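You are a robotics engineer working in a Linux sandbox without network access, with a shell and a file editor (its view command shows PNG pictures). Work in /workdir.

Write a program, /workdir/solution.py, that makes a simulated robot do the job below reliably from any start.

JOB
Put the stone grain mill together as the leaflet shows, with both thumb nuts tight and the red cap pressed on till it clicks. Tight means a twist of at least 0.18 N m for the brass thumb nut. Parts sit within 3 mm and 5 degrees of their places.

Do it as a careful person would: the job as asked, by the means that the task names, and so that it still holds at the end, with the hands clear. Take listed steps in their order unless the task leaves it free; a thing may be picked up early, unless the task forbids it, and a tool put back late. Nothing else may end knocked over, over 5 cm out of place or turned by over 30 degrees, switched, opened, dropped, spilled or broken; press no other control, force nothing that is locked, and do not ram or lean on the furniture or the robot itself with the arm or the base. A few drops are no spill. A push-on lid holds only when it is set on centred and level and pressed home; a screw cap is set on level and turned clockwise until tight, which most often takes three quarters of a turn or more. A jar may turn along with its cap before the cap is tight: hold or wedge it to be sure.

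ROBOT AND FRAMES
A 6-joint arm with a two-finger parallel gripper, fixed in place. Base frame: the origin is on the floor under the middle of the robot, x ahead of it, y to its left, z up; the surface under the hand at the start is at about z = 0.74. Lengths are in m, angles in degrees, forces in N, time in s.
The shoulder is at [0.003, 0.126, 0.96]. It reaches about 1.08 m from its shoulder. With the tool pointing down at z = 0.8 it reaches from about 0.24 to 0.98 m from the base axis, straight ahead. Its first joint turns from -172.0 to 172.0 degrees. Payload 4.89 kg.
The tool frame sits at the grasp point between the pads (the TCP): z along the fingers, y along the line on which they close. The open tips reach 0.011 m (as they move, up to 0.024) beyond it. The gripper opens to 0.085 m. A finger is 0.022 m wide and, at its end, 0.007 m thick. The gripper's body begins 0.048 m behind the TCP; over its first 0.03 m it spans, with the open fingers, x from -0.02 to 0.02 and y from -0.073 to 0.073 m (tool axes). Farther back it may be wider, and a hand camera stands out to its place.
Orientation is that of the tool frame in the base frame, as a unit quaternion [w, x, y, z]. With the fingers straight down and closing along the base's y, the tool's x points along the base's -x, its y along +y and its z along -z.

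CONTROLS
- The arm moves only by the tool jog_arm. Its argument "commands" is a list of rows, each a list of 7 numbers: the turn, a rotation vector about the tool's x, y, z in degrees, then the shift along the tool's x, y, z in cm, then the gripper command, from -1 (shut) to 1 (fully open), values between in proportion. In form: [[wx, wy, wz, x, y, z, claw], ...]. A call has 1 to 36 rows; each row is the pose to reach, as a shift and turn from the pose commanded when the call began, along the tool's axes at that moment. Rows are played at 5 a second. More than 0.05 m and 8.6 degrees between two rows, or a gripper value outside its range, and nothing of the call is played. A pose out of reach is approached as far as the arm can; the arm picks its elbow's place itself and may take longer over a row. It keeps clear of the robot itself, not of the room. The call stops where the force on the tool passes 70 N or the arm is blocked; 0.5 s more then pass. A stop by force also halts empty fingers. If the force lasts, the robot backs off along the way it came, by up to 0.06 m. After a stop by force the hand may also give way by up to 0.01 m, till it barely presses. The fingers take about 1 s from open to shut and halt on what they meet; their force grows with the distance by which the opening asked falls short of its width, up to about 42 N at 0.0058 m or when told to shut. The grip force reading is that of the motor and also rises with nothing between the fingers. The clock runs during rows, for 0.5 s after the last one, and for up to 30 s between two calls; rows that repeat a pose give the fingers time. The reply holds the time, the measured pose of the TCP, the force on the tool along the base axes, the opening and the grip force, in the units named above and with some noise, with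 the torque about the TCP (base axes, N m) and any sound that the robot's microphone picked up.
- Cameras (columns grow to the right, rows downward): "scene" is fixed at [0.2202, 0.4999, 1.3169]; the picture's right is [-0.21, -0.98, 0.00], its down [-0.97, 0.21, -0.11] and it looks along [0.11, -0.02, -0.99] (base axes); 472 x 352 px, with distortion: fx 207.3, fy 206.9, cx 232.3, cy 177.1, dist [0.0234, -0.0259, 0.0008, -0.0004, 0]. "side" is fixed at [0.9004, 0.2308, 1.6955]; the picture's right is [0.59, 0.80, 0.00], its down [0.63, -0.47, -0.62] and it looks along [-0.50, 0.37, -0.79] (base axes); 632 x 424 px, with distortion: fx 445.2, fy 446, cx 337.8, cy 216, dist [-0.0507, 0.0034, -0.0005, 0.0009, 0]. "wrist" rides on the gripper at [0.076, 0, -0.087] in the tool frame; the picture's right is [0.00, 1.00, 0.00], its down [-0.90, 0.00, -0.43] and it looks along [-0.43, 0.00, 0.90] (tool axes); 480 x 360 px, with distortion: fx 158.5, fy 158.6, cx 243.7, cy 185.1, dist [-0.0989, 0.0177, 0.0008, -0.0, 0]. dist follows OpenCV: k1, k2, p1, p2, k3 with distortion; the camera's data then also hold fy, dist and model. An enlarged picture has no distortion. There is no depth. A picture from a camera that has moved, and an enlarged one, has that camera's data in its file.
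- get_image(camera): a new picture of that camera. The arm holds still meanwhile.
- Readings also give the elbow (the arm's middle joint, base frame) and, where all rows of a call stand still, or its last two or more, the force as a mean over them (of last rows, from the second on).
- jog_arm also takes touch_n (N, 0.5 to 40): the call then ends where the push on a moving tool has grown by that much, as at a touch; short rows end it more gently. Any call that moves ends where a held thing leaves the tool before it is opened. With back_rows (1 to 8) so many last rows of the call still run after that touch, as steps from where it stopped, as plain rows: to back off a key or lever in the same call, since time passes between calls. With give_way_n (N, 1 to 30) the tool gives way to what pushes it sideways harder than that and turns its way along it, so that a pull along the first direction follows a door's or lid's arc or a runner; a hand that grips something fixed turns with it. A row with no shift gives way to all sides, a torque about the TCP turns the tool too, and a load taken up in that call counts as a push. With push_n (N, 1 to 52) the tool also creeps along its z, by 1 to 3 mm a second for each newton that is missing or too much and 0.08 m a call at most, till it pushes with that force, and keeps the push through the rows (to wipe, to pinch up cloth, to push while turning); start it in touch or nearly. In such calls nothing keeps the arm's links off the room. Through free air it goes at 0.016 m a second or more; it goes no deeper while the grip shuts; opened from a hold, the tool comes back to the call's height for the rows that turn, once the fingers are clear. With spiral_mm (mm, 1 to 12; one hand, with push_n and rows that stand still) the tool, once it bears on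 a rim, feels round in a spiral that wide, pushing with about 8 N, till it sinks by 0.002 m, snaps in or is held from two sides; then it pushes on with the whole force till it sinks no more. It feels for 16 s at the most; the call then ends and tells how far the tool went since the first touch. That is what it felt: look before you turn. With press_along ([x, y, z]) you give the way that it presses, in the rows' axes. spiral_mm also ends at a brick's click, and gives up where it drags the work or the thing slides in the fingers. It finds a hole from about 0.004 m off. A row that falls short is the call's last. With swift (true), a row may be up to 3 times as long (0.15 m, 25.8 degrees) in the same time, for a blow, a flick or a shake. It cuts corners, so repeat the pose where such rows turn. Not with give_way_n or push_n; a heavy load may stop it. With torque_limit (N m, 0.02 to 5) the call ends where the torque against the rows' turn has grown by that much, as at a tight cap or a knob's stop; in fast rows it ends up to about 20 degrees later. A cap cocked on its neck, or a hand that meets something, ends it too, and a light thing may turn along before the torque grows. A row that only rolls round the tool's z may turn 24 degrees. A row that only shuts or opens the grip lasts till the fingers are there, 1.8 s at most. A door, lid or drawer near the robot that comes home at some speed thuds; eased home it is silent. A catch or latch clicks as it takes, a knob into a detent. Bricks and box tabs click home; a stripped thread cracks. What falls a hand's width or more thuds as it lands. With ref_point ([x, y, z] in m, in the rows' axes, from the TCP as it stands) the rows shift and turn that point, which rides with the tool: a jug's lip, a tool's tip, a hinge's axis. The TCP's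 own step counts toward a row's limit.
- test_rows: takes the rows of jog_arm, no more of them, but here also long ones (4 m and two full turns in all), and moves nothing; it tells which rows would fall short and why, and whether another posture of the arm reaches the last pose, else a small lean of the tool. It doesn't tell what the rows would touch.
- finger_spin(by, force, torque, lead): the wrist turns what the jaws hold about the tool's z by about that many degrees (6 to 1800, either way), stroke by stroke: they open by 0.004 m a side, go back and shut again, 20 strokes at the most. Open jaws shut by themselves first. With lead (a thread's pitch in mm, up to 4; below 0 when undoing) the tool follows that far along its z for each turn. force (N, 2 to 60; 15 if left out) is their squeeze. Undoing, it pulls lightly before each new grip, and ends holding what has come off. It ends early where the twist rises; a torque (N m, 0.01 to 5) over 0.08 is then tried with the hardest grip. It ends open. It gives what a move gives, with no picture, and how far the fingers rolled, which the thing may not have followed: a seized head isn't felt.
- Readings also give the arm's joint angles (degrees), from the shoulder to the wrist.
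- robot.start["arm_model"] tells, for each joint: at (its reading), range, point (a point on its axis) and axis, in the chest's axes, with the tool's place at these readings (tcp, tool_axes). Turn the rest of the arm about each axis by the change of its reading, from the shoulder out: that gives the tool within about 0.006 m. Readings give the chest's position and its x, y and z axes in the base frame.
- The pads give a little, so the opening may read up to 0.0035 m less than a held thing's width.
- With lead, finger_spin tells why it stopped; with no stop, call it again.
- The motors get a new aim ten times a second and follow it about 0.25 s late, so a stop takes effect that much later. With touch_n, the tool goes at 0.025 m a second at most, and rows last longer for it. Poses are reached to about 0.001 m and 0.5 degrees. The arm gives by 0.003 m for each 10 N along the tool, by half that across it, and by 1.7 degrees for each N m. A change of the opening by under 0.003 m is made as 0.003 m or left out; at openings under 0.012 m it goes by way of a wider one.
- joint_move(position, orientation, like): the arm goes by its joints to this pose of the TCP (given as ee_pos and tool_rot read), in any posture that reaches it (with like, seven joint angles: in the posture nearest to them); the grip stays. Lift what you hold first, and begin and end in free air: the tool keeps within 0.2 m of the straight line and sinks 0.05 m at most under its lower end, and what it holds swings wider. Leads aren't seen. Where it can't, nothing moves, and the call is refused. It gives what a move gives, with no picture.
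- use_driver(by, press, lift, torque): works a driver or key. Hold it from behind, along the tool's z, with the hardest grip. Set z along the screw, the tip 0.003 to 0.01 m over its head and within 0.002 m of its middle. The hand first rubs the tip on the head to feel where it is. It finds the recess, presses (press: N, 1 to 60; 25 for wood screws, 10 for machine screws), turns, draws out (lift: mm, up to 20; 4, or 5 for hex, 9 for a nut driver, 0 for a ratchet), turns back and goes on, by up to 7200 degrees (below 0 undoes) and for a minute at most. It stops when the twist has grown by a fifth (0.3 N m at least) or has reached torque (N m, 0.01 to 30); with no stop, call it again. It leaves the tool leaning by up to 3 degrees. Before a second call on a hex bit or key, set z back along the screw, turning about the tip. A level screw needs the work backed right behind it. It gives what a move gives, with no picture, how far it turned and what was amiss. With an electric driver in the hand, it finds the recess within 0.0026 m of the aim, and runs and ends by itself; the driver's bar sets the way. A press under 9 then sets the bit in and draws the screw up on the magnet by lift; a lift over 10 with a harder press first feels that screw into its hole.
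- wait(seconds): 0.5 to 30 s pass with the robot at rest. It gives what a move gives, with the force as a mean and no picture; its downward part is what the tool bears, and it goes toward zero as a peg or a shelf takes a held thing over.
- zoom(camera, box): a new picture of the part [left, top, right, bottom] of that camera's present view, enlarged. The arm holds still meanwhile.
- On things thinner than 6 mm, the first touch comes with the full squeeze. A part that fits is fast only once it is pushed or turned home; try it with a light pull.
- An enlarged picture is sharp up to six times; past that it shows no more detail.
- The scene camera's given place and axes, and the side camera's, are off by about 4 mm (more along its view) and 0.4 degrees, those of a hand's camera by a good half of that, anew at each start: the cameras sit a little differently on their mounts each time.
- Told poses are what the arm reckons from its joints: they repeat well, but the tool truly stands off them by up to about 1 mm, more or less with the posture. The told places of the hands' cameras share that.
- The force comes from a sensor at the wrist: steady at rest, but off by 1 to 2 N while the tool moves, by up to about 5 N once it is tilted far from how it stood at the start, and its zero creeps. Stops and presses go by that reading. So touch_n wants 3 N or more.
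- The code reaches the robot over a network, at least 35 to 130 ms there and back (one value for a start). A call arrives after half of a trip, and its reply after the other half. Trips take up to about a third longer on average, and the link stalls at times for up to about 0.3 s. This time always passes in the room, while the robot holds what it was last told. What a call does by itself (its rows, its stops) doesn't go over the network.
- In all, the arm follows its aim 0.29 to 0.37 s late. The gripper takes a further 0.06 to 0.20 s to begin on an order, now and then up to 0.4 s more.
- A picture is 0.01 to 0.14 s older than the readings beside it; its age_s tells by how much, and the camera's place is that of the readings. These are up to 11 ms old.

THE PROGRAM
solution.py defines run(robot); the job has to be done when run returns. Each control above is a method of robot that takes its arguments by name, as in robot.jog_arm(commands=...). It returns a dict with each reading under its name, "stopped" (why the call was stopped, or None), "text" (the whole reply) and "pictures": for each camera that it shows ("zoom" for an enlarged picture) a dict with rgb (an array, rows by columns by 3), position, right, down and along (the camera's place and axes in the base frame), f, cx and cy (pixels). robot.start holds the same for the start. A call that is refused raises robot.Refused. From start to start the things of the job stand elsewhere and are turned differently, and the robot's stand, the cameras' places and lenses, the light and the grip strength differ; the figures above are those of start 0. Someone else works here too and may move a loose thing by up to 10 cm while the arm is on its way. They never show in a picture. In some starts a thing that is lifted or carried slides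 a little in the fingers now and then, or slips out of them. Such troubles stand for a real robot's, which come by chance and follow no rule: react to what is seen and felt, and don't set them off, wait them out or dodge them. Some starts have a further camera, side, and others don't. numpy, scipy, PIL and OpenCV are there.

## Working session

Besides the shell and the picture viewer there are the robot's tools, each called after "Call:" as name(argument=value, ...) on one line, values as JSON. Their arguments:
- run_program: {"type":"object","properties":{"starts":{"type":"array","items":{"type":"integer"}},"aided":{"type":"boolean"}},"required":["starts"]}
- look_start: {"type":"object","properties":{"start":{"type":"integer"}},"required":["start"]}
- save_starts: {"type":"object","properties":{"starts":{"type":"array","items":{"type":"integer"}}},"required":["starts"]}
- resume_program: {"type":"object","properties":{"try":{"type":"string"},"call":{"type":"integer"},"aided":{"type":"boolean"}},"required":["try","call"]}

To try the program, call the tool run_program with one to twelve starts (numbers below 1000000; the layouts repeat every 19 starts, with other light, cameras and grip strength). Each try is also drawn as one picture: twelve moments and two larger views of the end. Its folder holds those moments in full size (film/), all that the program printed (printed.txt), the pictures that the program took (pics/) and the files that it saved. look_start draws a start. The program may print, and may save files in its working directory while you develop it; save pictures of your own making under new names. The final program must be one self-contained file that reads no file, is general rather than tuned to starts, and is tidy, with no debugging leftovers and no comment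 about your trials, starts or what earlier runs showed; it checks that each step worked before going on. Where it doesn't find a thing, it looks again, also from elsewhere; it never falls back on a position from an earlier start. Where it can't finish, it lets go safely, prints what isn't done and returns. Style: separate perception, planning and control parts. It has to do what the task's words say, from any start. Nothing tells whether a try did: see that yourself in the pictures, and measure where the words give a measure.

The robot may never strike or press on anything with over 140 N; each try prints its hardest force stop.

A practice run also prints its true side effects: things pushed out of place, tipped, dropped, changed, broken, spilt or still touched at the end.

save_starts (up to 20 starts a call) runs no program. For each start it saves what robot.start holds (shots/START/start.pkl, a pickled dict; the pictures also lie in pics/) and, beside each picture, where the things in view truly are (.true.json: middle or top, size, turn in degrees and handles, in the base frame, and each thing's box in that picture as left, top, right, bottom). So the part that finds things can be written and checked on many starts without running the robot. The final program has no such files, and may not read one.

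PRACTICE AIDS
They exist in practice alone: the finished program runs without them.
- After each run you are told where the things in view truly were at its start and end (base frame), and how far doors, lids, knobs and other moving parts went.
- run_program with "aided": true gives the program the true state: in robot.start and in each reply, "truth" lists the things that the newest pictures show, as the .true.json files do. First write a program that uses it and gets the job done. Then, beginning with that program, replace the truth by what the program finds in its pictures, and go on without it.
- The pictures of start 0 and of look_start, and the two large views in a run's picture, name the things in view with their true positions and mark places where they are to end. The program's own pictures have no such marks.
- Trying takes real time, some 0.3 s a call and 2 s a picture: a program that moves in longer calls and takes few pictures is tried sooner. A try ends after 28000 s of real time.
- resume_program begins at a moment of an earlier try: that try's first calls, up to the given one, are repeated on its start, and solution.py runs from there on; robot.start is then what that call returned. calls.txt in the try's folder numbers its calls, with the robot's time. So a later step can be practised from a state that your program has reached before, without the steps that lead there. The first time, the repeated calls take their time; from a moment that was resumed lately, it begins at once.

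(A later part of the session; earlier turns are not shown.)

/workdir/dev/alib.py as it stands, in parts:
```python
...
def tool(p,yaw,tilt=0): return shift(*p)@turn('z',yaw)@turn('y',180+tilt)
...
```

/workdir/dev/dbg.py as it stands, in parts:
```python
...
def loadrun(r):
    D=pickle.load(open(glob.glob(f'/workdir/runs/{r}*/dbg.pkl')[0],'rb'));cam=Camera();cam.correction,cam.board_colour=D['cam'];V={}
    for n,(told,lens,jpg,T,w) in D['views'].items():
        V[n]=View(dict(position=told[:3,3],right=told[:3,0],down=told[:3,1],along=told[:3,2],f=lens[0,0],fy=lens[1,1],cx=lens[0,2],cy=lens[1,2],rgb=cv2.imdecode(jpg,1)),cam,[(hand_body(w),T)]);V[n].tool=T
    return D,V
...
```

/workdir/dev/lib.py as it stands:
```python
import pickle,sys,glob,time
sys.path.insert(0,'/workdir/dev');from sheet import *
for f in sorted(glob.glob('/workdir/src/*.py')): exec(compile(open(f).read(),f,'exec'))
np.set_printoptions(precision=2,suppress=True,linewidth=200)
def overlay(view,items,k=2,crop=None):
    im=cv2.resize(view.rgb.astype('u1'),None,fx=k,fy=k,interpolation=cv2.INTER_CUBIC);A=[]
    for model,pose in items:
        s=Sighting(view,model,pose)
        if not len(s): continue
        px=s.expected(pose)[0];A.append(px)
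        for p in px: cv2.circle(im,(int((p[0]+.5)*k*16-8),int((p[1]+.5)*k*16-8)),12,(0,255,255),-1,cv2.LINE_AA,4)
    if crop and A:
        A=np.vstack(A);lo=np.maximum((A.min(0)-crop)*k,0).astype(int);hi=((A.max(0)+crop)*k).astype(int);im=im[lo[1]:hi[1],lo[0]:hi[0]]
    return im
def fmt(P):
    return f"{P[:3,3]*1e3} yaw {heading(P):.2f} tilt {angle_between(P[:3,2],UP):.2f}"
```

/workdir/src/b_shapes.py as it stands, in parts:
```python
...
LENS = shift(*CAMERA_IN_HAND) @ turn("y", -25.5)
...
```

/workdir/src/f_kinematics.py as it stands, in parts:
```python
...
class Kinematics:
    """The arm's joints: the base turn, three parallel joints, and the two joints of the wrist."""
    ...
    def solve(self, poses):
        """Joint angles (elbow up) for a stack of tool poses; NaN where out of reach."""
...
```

View /workdir/m1.png

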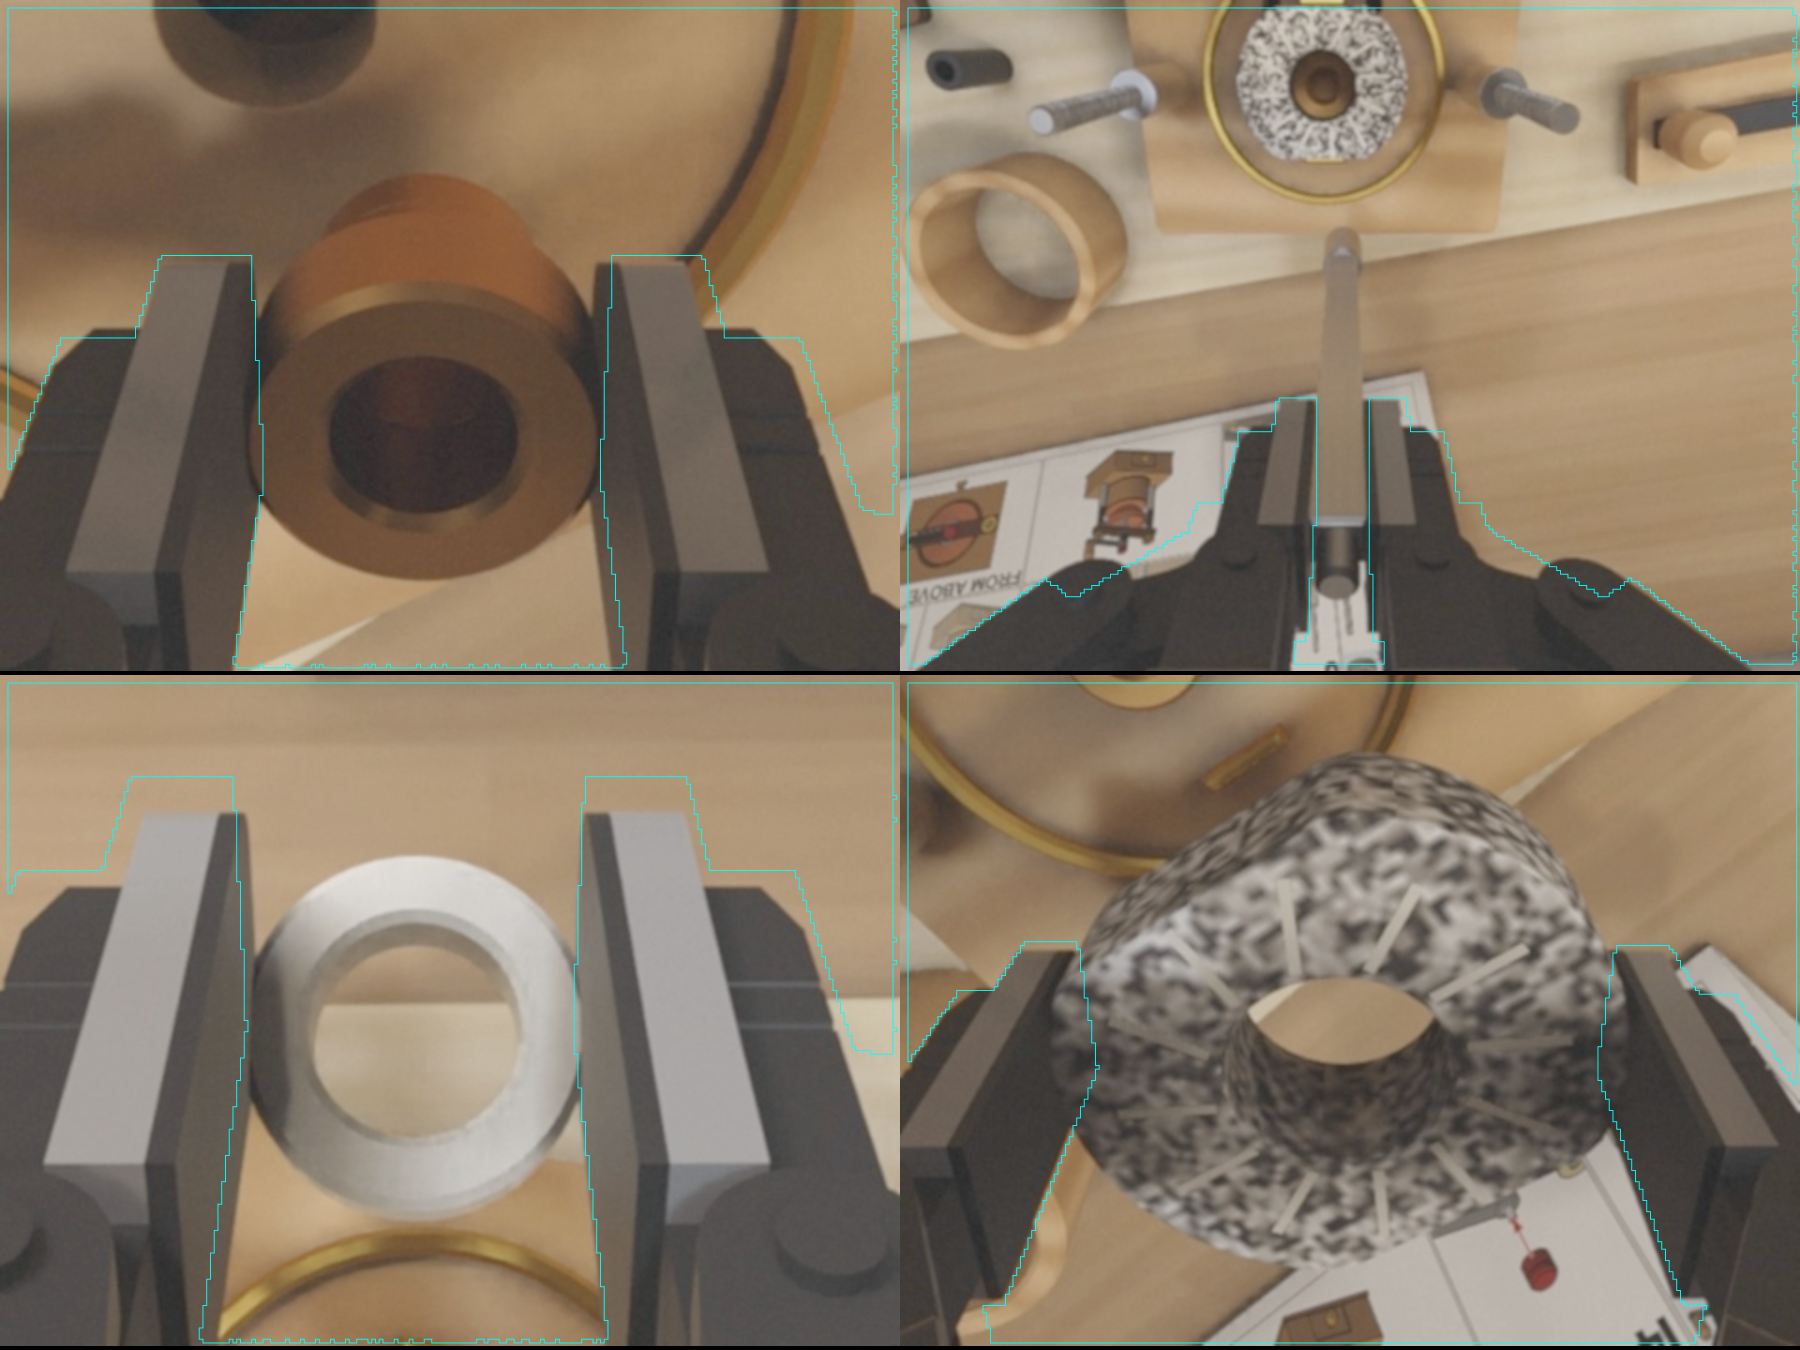

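```bash
cd /workdir && cat runs/017_start3/pics/$(ls runs/017_start3/pics | grep zoom.json | tail -1); echo; cat > /tmp/p5.py <<'E'
exec(open('/workdir/dev/dbg.py').read().split("if __name__")[0])
D,V=loadrun('017_start3');K=Kinematics(D['start'])
m0=inv(V[4].tool)@V[4].told
for n,v in V.items():
    d=(v.told-v.tool@LENS)[:3,3]*1e3
    if n<34 or n%3==0: print(n,'base',d,'tool',v.tool[:3,:3].T@d,'J',K.solve([v.tool])[0].round())
E
python3 /tmp/p5.py
```

```text
{"position": [0.2889, 0.65, 1.17], "right": [0.4938, -0.8695, 0.0041], "down": [-0.8006, -0.4565, -0.388], "along": [0.3392, 0.1883, -0.9216], "f": 878.1, "cx": 348.0, "cy": -54.2, "age_s": 0.046}Traceback (most recent call last):
  File "/tmp/p5.py", line 3, in <module>
    m0=inv(V[4].tool)@V[4].told
           ~^^^
KeyError: 4
```

```bash
cd /workdir && wc -l src/*.py && ls dev runs
```

```text
   10 src/0_head.py
  202 src/a_geometry.py
  188 src/b_shapes.py
  216 src/c_vision.py
  158 src/d_search.py
  191 src/e_scene.py
  112 src/f_kinematics.py
  309 src/g_planner.py
   87 src/h_arm.py
  150 src/i_worker.py
  158 src/j_job.py
 1781 total
dev:
alib.py
base.py
build.sh
cal2.pkl
cal4.pkl
cal_all.pkl
dbg.py
dims.py
ed.py
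fit0.py
kin.py
leaf_all.pkl
lib.py
log.py
mosaic.py
old_b_models.py
scene0.pkl
scene1.pkl
scene10.pkl
scene11.pkl
scene12.pkl
scene13.pkl
scene14.pkl
scene15.pkl
scene16.pkl
scene17.pkl
scene18.pkl
scene2.pkl
scene3.pkl
scene4.pkl
scene5.pkl
scene6.pkl
scene7.pkl
scene8.pkl
scene9.pkl
scenes.py
sheet.py
surveys.py
t_board.py
t_board2.py
t_cal.py
t_dims1.py
t_dims2.py
t_find.py
t_hand.py
t_hand2.py
t_kin.py
t_l.py
t_leaf.py
t_nan.py
t_ortho.py
t_paint.py
t_plan.py
t_plan2.py
t_plan3.py
t_plan4.py
t_scene.py
t_show.py
t_show2.py
truths.py
x1.py
x2.py
x3.py
x4.py
x5.py
x6.py
x7.py

runs:
002_start0
003_start0
004_start0
005_start0
005_start1
005_start13
005_start2
005_start4
005_start6
006_start13
006_start2
006_start4
006_start6
007_start4
008_start0
009_start7
010_start10
010_start11
010_start7
011_start19
011_start20
011_start21
011_start22
011_start23
011_start24
011_start25
011_start27
012_start28
012_start31
012_start32
012_start33
012_start34
012_start35
012_start36
012_start37
013_start3
014_start3
014_start7
015_start3
016_start3
016_start7
017_start3
017_start7
018_start7
```

```bash
cd /workdir && cat src/0_head.py src/a_geometry.py src/b_shapes.py
```

```text
"""Puts the stone grain mill together, step by step as its leaflet shows."""
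from collections import namedtuple
from functools import cached_property, lru_cache

import cv2
import numpy as np
from numpy.linalg import inv, norm
from scipy.ndimage import gaussian_filter1d
from scipy.spatial.transform import Rotation

# ======================================================================================
# Geometry: poses and simple solids
# ======================================================================================

MM = 1e-3
DEGREE = np.pi / 180
UP = np.array([0.0, 0.0, 1.0])
SAME = np.eye(4)


def shift(x=0.0, y=0.0, z=0.0):
    pose = np.eye(4)
    pose[:3, 3] = x, y, z
    return pose


def nudge(step):
    """The pose given by three shifts (m) and a rotation vector (rad)."""
    pose = shift(*step[:3])
    pose[:3, :3] = cv2.Rodrigues(np.array(step[3:], float))[0]
    return pose


def turn(axis, degrees):
    return nudge(np.eye(6)[3 + "xyz".index(axis)] * degrees * DEGREE)


def about(point, change):
    """A change of pose, made about the given point instead of the origin."""
    return shift(*point) @ change @ shift(*np.negative(point))


def step_between(first, second):
    """Shift (m) and rotation vector (rad) that lead from one pose to another, in the axes of the first."""
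    change = inv(first) @ second
    return np.r_[change[:3, 3], Rotation.from_matrix(change[:3, :3]).as_rotvec()]


def straight(first, last, gap, degrees=7.0):
    """Poses on the straight way from one pose to another, without the first."""
    step = step_between(first, last)
    count = int(max(norm(step[:3]) / gap, norm(step[3:]) / (degrees * DEGREE))) + 1
    return [first @ nudge(step * (index + 1) / count) for index in range(count)]


def carry(pose, points):
    """Points, given in the frame of a pose (or of a stack of poses), in the frame outside it."""
    offset = pose[:3, 3] if pose.ndim == 2 else pose[:, None, :3, 3]
    return points @ np.swapaxes(pose[..., :3, :3], -1, -2) + offset


def components(pose, points):
    """Like carry, but as separate arrays of x, y and z."""
    return (pose[:3, :3] @ points.reshape(-1, 3).T + pose[:3, 3:]).reshape(3, *points.shape[:-1])


def unit(vectors):
    return vectors / np.maximum(norm(vectors, axis=-1, keepdims=True), 1e-12)


def heading(pose):
    return np.arctan2(pose[1, 0], pose[0, 0]) / DEGREE


def angle_between(first, second):
    return np.arccos(np.clip(unit(first) @ unit(second), -1, 1)) / DEGREE


def spaced(first, last, gap):
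    """Evenly spread values from first to last, no further apart than the gap."""
    return np.linspace(first, last, int(np.ceil(norm(np.subtract(last, first)) / gap - 1e-9)) + 1)


def grid(*axes):
    return np.stack(np.meshgrid(*axes), -1).reshape(-1, len(axes))


def within_slab(starts, rays, low, high):
    """From where to where (0 to 1) each ray lies between two bounds."""
    rays = np.where(np.abs(rays) < 1e-9, 1e-9, rays)
    first, second = (low - starts) / rays, (high - starts) / rays
    return np.maximum(np.minimum(first, second), 0), np.minimum(np.maximum(first, second), 1)


class Block:
    """A box, given by its spans along x, y and z in mm."""

    def __init__(self, x, y, z, at=SAME, paint=None):
        spans = np.array([x, y, z], float) * MM
        self.at, self.paint = at @ shift(*spans.mean(axis=1)), paint
        self.back = inv(self.at)
        self.half = np.ptp(spans, axis=1) / 2

    def distance(self, points):
        over = np.abs(components(self.back, points)) - self.half[:, None]
        return norm(np.maximum(over, 0), axis=0) + np.minimum(over.max(axis=0), 0)

    def crosses(self, starts, ends, slack):
        """Which segments go deeper into the box than the slack."""
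        starts, ends = carry(self.back, starts), carry(self.back, ends)
        enter, leave = within_slab(starts, ends - starts, slack - self.half, self.half - slack)
        return np.maximum.reduce(list(enter.T)) < np.minimum.reduce(list(leave.T))

    def skin(self, gap):
        points = grid(*[spaced(-half, half, gap) for half in self.half])
        return carry(self.at, points[(np.abs(points) > self.half - 1e-9).any(axis=1)])


class Round:
    """A rod, tube or funnel along z, in mm; a radius is one value or a pair for the lower and upper end."""

    def __init__(self, z, outer, inner=0.0, at=SAME, paint=None):
        self.z = np.array(z, float) * MM
        self.outer = np.broadcast_to(outer, 2) * MM
        self.inner = np.broadcast_to(inner, 2) * MM
        self.at, self.back, self.paint = at, inv(at), paint
        self.flare = np.diff(self.outer)[0] / np.diff(self.z)[0]

    def distance(self, points):
        x, y, height = components(self.back, points)
        radius = np.sqrt(x * x + y * y)
        across = radius - np.interp(height, self.z, self.outer)
        if self.inner.any():
            across = np.maximum(across, np.interp(height, self.z, self.inner) - radius)
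        across /= np.hypot(1, self.flare)
        along = np.maximum(self.z[0] - height, height - self.z[1])
        return norm(np.maximum([across, along], 0), axis=0) + np.minimum(np.maximum(across, along), 0)

    def crosses(self, starts, ends, slack):
        """Which segments go deeper into the wall than the slack."""
        starts = carry(self.back, starts)
        rays = carry(self.back, ends) - starts
        enter, leave = within_slab(starts[:, 2], rays[:, 2], self.z[0] + slack, self.z[1] - slack)

        def beyond(share, radii):
            x, y, z = (starts + share[:, None] * rays).T
            return np.hypot(x, y) - np.interp(z, self.z, radii)

        speed = np.hypot(rays[:, 0], rays[:, 1]) + 1e-9
        nearest = -np.sum(starts[:, :2] * rays[:, :2], axis=1) / speed ** 2
        slope = np.clip(self.flare * rays[:, 2] / speed, -0.999999, 0.999999)
        deepest = nearest + beyond(nearest, (0, 0)) * slope / np.sqrt(1 - slope ** 2) / speed
        hits = (enter < leave) & (beyond(np.clip(deepest, enter, leave), self.outer) < -slack)
        if self.inner.any():
            hits &= np.maximum(beyond(enter, self.inner), beyond(leave, self.inner)) > slack
        return hits

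    def skin(self, gap):
        corners = np.c_[np.r_[self.inner[0], self.outer, self.inner[::-1]], self.z[[0, 0, 1, 1, 0]]]
        sides = zip(corners, corners[1:] if self.inner.any() else corners[1:4])
        rings = []
        for radius, height in np.vstack([spaced(first, last, gap)[:-1] for first, last in sides]):
            angles = spaced(0, 2 * np.pi, min(gap / (radius + 1e-9), np.pi / 4))[:-1]
            rings.append(np.c_[radius * np.cos(angles), radius * np.sin(angles), np.full(len(angles), height)])
        return carry(self.at, np.vstack(rings))


def strut(first, last, width, thick):
    """A block between two points (mm) that lie in the y-z plane or, with the same y, in the x-z plane."""
    along = np.subtract(last, first, dtype=float)
    across = np.array([1.0, 0, 0] if along[1] else [0, 1.0, 0])
    at = shift(*np.multiply(first, MM))
    at[:3, :3] = np.c_[across, np.cross(unit(along), across), unit(along)]
    return Block((-width / 2, width / 2), (-thick / 2, thick / 2), (0, norm(along)), at)


class Body:
    """Solids that move as one."""

    def __init__(self, solids):
        self.solids = solids
        corners = np.vstack([solid.skin(1.0) for solid in solids])
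        self.low, self.high = corners.min(axis=0), corners.max(axis=0)
        self.middle = (self.low + self.high) / 2
        self.radius = norm(corners - self.middle, axis=1).max()

    @lru_cache(maxsize=200)
    def skin(self, gap):
        points = np.vstack([solid.skin(gap) for solid in self.solids])
        return points[self.distance(points) > -0.5 * MM]

    def distance(self, points, matters=0.03, pose=SAME):
        """Distance to the body at a pose, negative inside; beyond `matters` only a lower bound."""
        local = components(inv(pose), points).reshape(3, -1)
        result = norm(np.maximum(np.maximum(self.low[:, None] - local, local - self.high[:, None]), 0), axis=0)
        near = result < matters
        if near.any():
            close = local[:, near].T
            result[near] = np.min([solid.distance(close) for solid in self.solids], axis=0)
        return result.reshape(points.shape[:-1])

    def hides(self, points, eye):
        """Which of the points the body hides from the eye."""
        rays = unit(eye - points)
        near = norm(np.cross(self.middle - points, rays), axis=1) < self.radius
        hidden = np.zeros(len(points), bool)
        if near.any():
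            starts, ends = points[near] + 1.2 * MM * rays[near], eye - 25 * MM * rays[near]
            hidden[near] = np.any([solid.crosses(starts, ends, 0.2 * MM) for solid in self.solids], axis=0)
        return hidden


# ======================================================================================
# Shapes, in mm: the hand, the workplace, and the mill's parts as they stand when fitted
# ======================================================================================

OPEN = 85 * MM
PAD_HALF_WIDTH = 11 * MM
CAMERA_IN_HAND = np.array([76, 0, -87]) * MM
LENS = shift(*CAMERA_IN_HAND) @ turn("y", -25.5)


def tip_reach(width):
    """How far the fingertips reach beyond the TCP at an opening; they swing on links."""
    return np.sqrt((57.5 * MM) ** 2 - (width / 2 - 5.7 * MM) ** 2) - 33 * MM


@lru_cache(maxsize=60)
def _hand(width):
    gap, tip = width / 2, tip_reach(width * MM) / MM
    solids = []
    for side in (1, -1):
        joint, knuckle = (0, side * (gap + 25.5), tip - 51), (0, side * (55 + width / 7.5), -66)
        solids += [Block((-11, 11), (side * gap, side * (gap + 7.5)), (tip - 37.5, tip)),
                   Block((-8, 8), (side * gap, side * (gap + 14)), (tip - 37.5, tip - 7)),
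                   strut((0, side * (gap + 8), tip - 33), joint, 17, 13),
                   strut((0, side * (gap + 7.5), tip - 40), (0, side * 13, -80), 39, 12),
                   strut(joint, knuckle, 27, 14), strut(knuckle, (0, side * 30, -84), 27, 16)]
    return Body(solids + [Block((-20, 20), (-40, 40), (-100, -55)), Round((-100, -78), (38, 26)),
                          Round((-200, -100), 40), Block((-46, -20), (-15, 15), (-125, -80)),
                          strut((37, 0, -122), (72, 0, -104), 14, 12), Block((-13, 13), (-13, 13), (-26, -1), LENS)])


def hand_body(width):
    """The gripper and its camera in the tool frame, at an opening."""
    return _hand(int(np.clip(round(width / MM), 0, 85)))


def circle(radius, z, x=0.0, y=0.0, arc=(0, 360), at=SAME):
    """Points and tangents along a round edge."""
    count = int(np.clip((arc[1] - arc[0]) * DEGREE * radius / 1.5, 20, 90))
    angles = np.linspace(*arc, count, endpoint=False) * DEGREE
    cos, sin, zero = np.cos(angles), np.sin(angles), np.zeros(count)
    points = carry(at, np.c_[x + radius * cos, y + radius * sin, z + zero] * MM)
    return points, np.c_[-sin, cos, zero] @ at[:3, :3].T


def line(first, last, at=SAME):
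    """Points and tangents along a straight edge."""
    first, last = carry(at, np.array([first, last]) * MM)
    count = int(np.clip(norm(last - first) / (1.5 * MM), 6, 30))
    shares = (np.arange(count)[:, None] + 1) / (count + 1)
    return first + shares * (last - first), np.tile(unit(last - first), (count, 1))


def rectangle(x, y, z, corner=0.0, at=SAME):
    """The four straight edges of a rectangle, short of its rounded corners."""
    return ([line((x[0] + corner, side, z), (x[1] - corner, side, z), at) for side in y] +
            [line((side, y[0] + corner, z), (side, y[1] - corner, z), at) for side in x])


def square(half, z):
    return rectangle((-half, half), (-half, half), z)


def lying(height, roll=90):
    """The rest of a part that lies on its side, its origin that high above the ground."""
    return shift(z=height * MM) @ turn("x", roll)


class Model:
    """A shape: its solids, the edges that show in pictures, and the round solids whose flanks show.

    It looks the same after a turn by `period` degrees about its z (0: after any turn).
    `rests` are the poses in which it may stand or lie on level ground.
    """

    def __init__(self, name, solids, edges, flanks=(), period=360, rests=(SAME,)):
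        self.name, self.body, self.edges = name, Body(solids), edges
        self.flanks, self.period, self.rests = [solids[index] for index in flanks], period, rests
        self.height = self.body.high[2]

    @cached_property
    def dabs(self):
        """(paint, points) pairs that cover the painted solids."""
        return [(solid.paint, solid.skin(self.body.radius / 9)) for solid in self.body.solids if solid.paint]

    def edges_from(self, eye):
        """All edge points and tangents as they lie for an eye at the given place."""
        edges = list(self.edges)
        for solid in self.flanks:
            x, y, z = carry(solid.back, eye)
            cosine = (solid.outer[0] + solid.flare * (z - solid.z[0])) / (np.hypot(x, y) + 1e-9)
            for side in (-1, 1) if abs(cosine) < 0.7 else ():
                angle = np.arctan2(y, x) + side * np.arccos(cosine)
                ends = np.c_[solid.outer * np.cos(angle), solid.outer * np.sin(angle), solid.z]
                edges.append(line(*ends / MM, solid.at))
        return np.vstack([edge[0] for edge in edges]), np.vstack([edge[1] for edge in edges])

    def turned(self, pose, step=10):
        """All poses in which the shape lies just as in the given one."""
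        return [pose @ turn("z", angle) for angle in range(0, 360, self.period or step)]


TABLE_HEIGHT = 0.74
POSTS = (68, -68)
PLATE, SHOULDER, POST_TOP = 61, 121, 198
KNOB_AXIS = shift(z=18.5 * MM) @ turn("x", 90)
CRANK_KNOB = shift(89 * MM)
SHEET = turn("x", 60)

BOARD = Model("board", [Block((-419, 419), (-169, 169), (-12, -2), paint="board")],
              rectangle((-419, 419), (-169, 169), 0), period=180)
LEAFLET = Model("leaflet", [Block((-210, 210), (0, 297), (-4, 0), SHEET, "paper"), Block((-210, 210), (0, 195), (-4, 0))],
                rectangle((-210, 210), (0, 297), 0, at=SHEET))
# The table top, and the space beside and behind the board that is left to other things.
TABLE = Model("table", [Block((-900, 900), (-200, 460), (-60, -13)), Block((-900, 900), (450, 500), (0, 900)),
                        Block((-900, -500), (-200, 460), (-11, 110)), Block((520, 900), (-200, 460), (-11, 70)),
                        Block((-900, -280), (240, 460), (-11, 110))], [])
CORRIDOR = Model("way of the flour catcher", [Block((-65, 65), (-200, -70), (0, 100))], [])
HOLDER = Model("holder", [Block((-27, 163), (-28, 28), (0, 20), paint="beech")],
               [*rectangle((-27, 163), (-28, 28), 20, 3), circle(7.8, 20), circle(12, 20, 56.2)])
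STAND = Model(
    "stand",
    [*[Round(z, radius, at=shift(x * MM)) for x in POSTS
       for z, radius in (((PLATE, SHOULDER), 8.9), ((SHOULDER, POST_TOP - 1), 4))],
     Block((-85, 85), (-70, 70), (45.2, PLATE), paint="beech"), Block((-85, 85), (-70, 70), (0, 5.6)),
     Block((-83, -35.1), (-68.2, 68.2), (0, 46)), Block((35.1, 83), (-68.2, 68.2), (0, 46)),
     Block((-36, 36), (19, 68.2), (0, 46)), Round((PLATE, PLATE + 3.5), 53.9, 50.3),
     Block((-10, 10), (30.5, 36), (PLATE, PLATE + 4)), Block((-10, 10), (-36, -30.5), (PLATE, PLATE + 4))],
    [*rectangle((-85, 85), (-70, 70), PLATE, 6), circle(10.3, PLATE), circle(53.9, PLATE), circle(50.3, PLATE),
     circle(3.9, PLATE, 22, -31.55), circle(3.9, PLATE, -22, -31.55),
     *[circle(radius, z, x) for x in POSTS for radius, z in ((8.9, SHOULDER), (3, POST_TOP))],
     *[line((x, -68.2, 5.6), (x, -68.2, 45.2)) for x in (35.1, -35.1)],
     *[line((-35, -70, z), (35, -70, z)) for z in (5.6, 45.2)]],
    flanks=range(4))
DRAWER = Model(
    "flour catcher",
    [Round((53.6, 62), 9.2, at=KNOB_AXIS, paint="brass"), Round((43, 53.6), 5, at=KNOB_AXIS),
     Block((-33.7, 33.7), (-43.2, 43.2), (0, 3), paint="beech"),
     *[Block((side * 30.3, side * 33.7), (-43.2, 43.2), (0, 36)) for side in (1, -1)],
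     *[Block((-33.7, 33.7), (side * 39.8, side * 43.2), (0, 36)) for side in (1, -1)]],
    [*rectangle((-33.7, 33.7), (-43.2, 43.2), 36, 3), *rectangle((-30.3, 30.3), (-39.8, 39.8), 36, 1),
     *rectangle((-33.7, 33.7), (-43.2, 43.2), 0, 3), circle(9.2, 53.6, at=KNOB_AXIS), circle(9.2, 61.4, at=KNOB_AXIS)],
    flanks=(0, 1))
BUSH = Model("bronze bush", [Round((14, 26), 14, 7.3, paint="bronze"), Round((0, 14), 9.8, paint="bronze")],
             [circle(14, 25.5), circle(8.3, 26), circle(14, 14)], flanks=(0, 1), period=0)
BED = Model(
    "bed stone",
    [Round((0, 20), 29.8, 14.6, paint="stone"), *[Round((0, 20), 5.8, at=turn("z", angle) @ shift(30 * MM))
                                                  for side in (0, 180) for angle in range(side - 48, side + 49, 12)]],
    [circle(14.6, 20), *[edge for z in (0, 20) for side in (1, -1) for edge in
                         (circle(35.8, z, arc=(side * 90 + 36, side * 90 + 144)),
                          line((-19, side * 29.8, z), (19, side * 29.8, z)))]],
    period=180)
SPINDLE = Model(
    "spindle", [Round((159, 167), 3.5), Round((0, 22), 7), Block((-4.9, 4.9), (-4.9, 4.9), (22, 159), paint="mirror")],
    [circle(3.5, 166.7), circle(7, 21), *square(4.8, 159),
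     *[line((x, y, z), (x, y, z + 66)) for x in (4.8, -4.8) for y in (4.8, -4.8) for z in (26, 92)]],
    flanks=(0,), period=90)
RING = Model("white ring", [Round((0, 9), 12.4, 7.5, paint="white")],
             [circle(12.4, 8.7), circle(7.6, 9), circle(12.4, 0.3)], flanks=(0,), period=0)
RUNNER = Model("runner stone", [Round((0, 18), 35.8, 5.2, paint="stone"), Round((18, 32), 14.6, 5.2, paint="steel")],
               [circle(35.8, 18), circle(35.8, 0), circle(14.6, 32), *square(5.2, 32),
                circle(3.8, 18, 19.4), circle(3.8, 18, -19.4)], flanks=(0, 1), period=180)
CASING = Model("casing", [Round((0, 58), 49, 40.5, paint="beech")],
               [circle(49, 56), circle(40.5, 56.5), circle(49, 0)], flanks=(0,), period=0)
HOPPER = Model("hopper", [Round((38, 52), 50, 48, paint="copper"), Round((8, 38), (22, 50), (20, 48), paint="copper"),
                          Round((5, 8), 48.4, 20), Round((0, 5), 40, 38)],
               [circle(50, 52), circle(50, 38), circle(48.4, 8), circle(20, 8)], flanks=(0,), period=0)
SLEEVE = Model("sleeve", [Round((0, 50), 8.9, 4.6, paint="black")],
               [circle(8.9, 49.5), circle(4.6, 50), circle(8.9, 0.5)], flanks=(0,), period=0)
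BRIDGE = Model("bridge bar", [Block((-83, 83), (-14, 14), (0, 12), paint="walnut")],
               [*rectangle((-83, 83), (-14, 14), 11.5, 4), *rectangle((-83, 83), (-14, 14), 0.5, 4),
                *[circle(4.7, 12, x) for x in POSTS], circle(7.2, 12)], period=180)
NUT = Model("thumb nut", [Round((4, 15), 13.8, 4.4, paint="brass"), Round((0, 4), 10, 4.4)],
            [circle(13.8, 14.5), circle(4.4, 15), circle(13.8, 4)], flanks=(0,), period=0)
CRANK = Model(
    "crank",
    [Round((0, 28), 11.2, 5.2, paint="black"), Round((28, 34), (7, 12.55), at=CRANK_KNOB),
     Round((34, 62), 12.55, at=CRANK_KNOB, paint="beech"), Round((62, 69.5), (12.55, 7), at=CRANK_KNOB, paint="beech"),
     Block((9, 99.7), (-6.4, 6.4), (21, 27.3), paint="black")],
    [circle(11.2, 0), circle(11.2, 27.8, arc=(40, 320)), *square(5.25, 27.8), *square(5.25, 0), circle(7, 69.4, 89),
     *[line((13, y, z), (98, y, z)) for y in (6.4, -6.4) for z in (21, 27.3)],
     *[line((99.7, -6.4, z), (99.7, 6.4, z)) for z in (21, 27.3)]],
    flanks=range(4), rests=(SAME, lying(11.1, 87.4), lying(11.1, -87.4)))
CAP = Model("red cap", [Round((0, 12.6), 11.9, paint="red"), Round((12.6, 15), (11.9, 10), paint="red")],
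            [circle(11.9, 12.6), circle(10, 15), circle(11.9, 0)], flanks=(0,), period=0)
```

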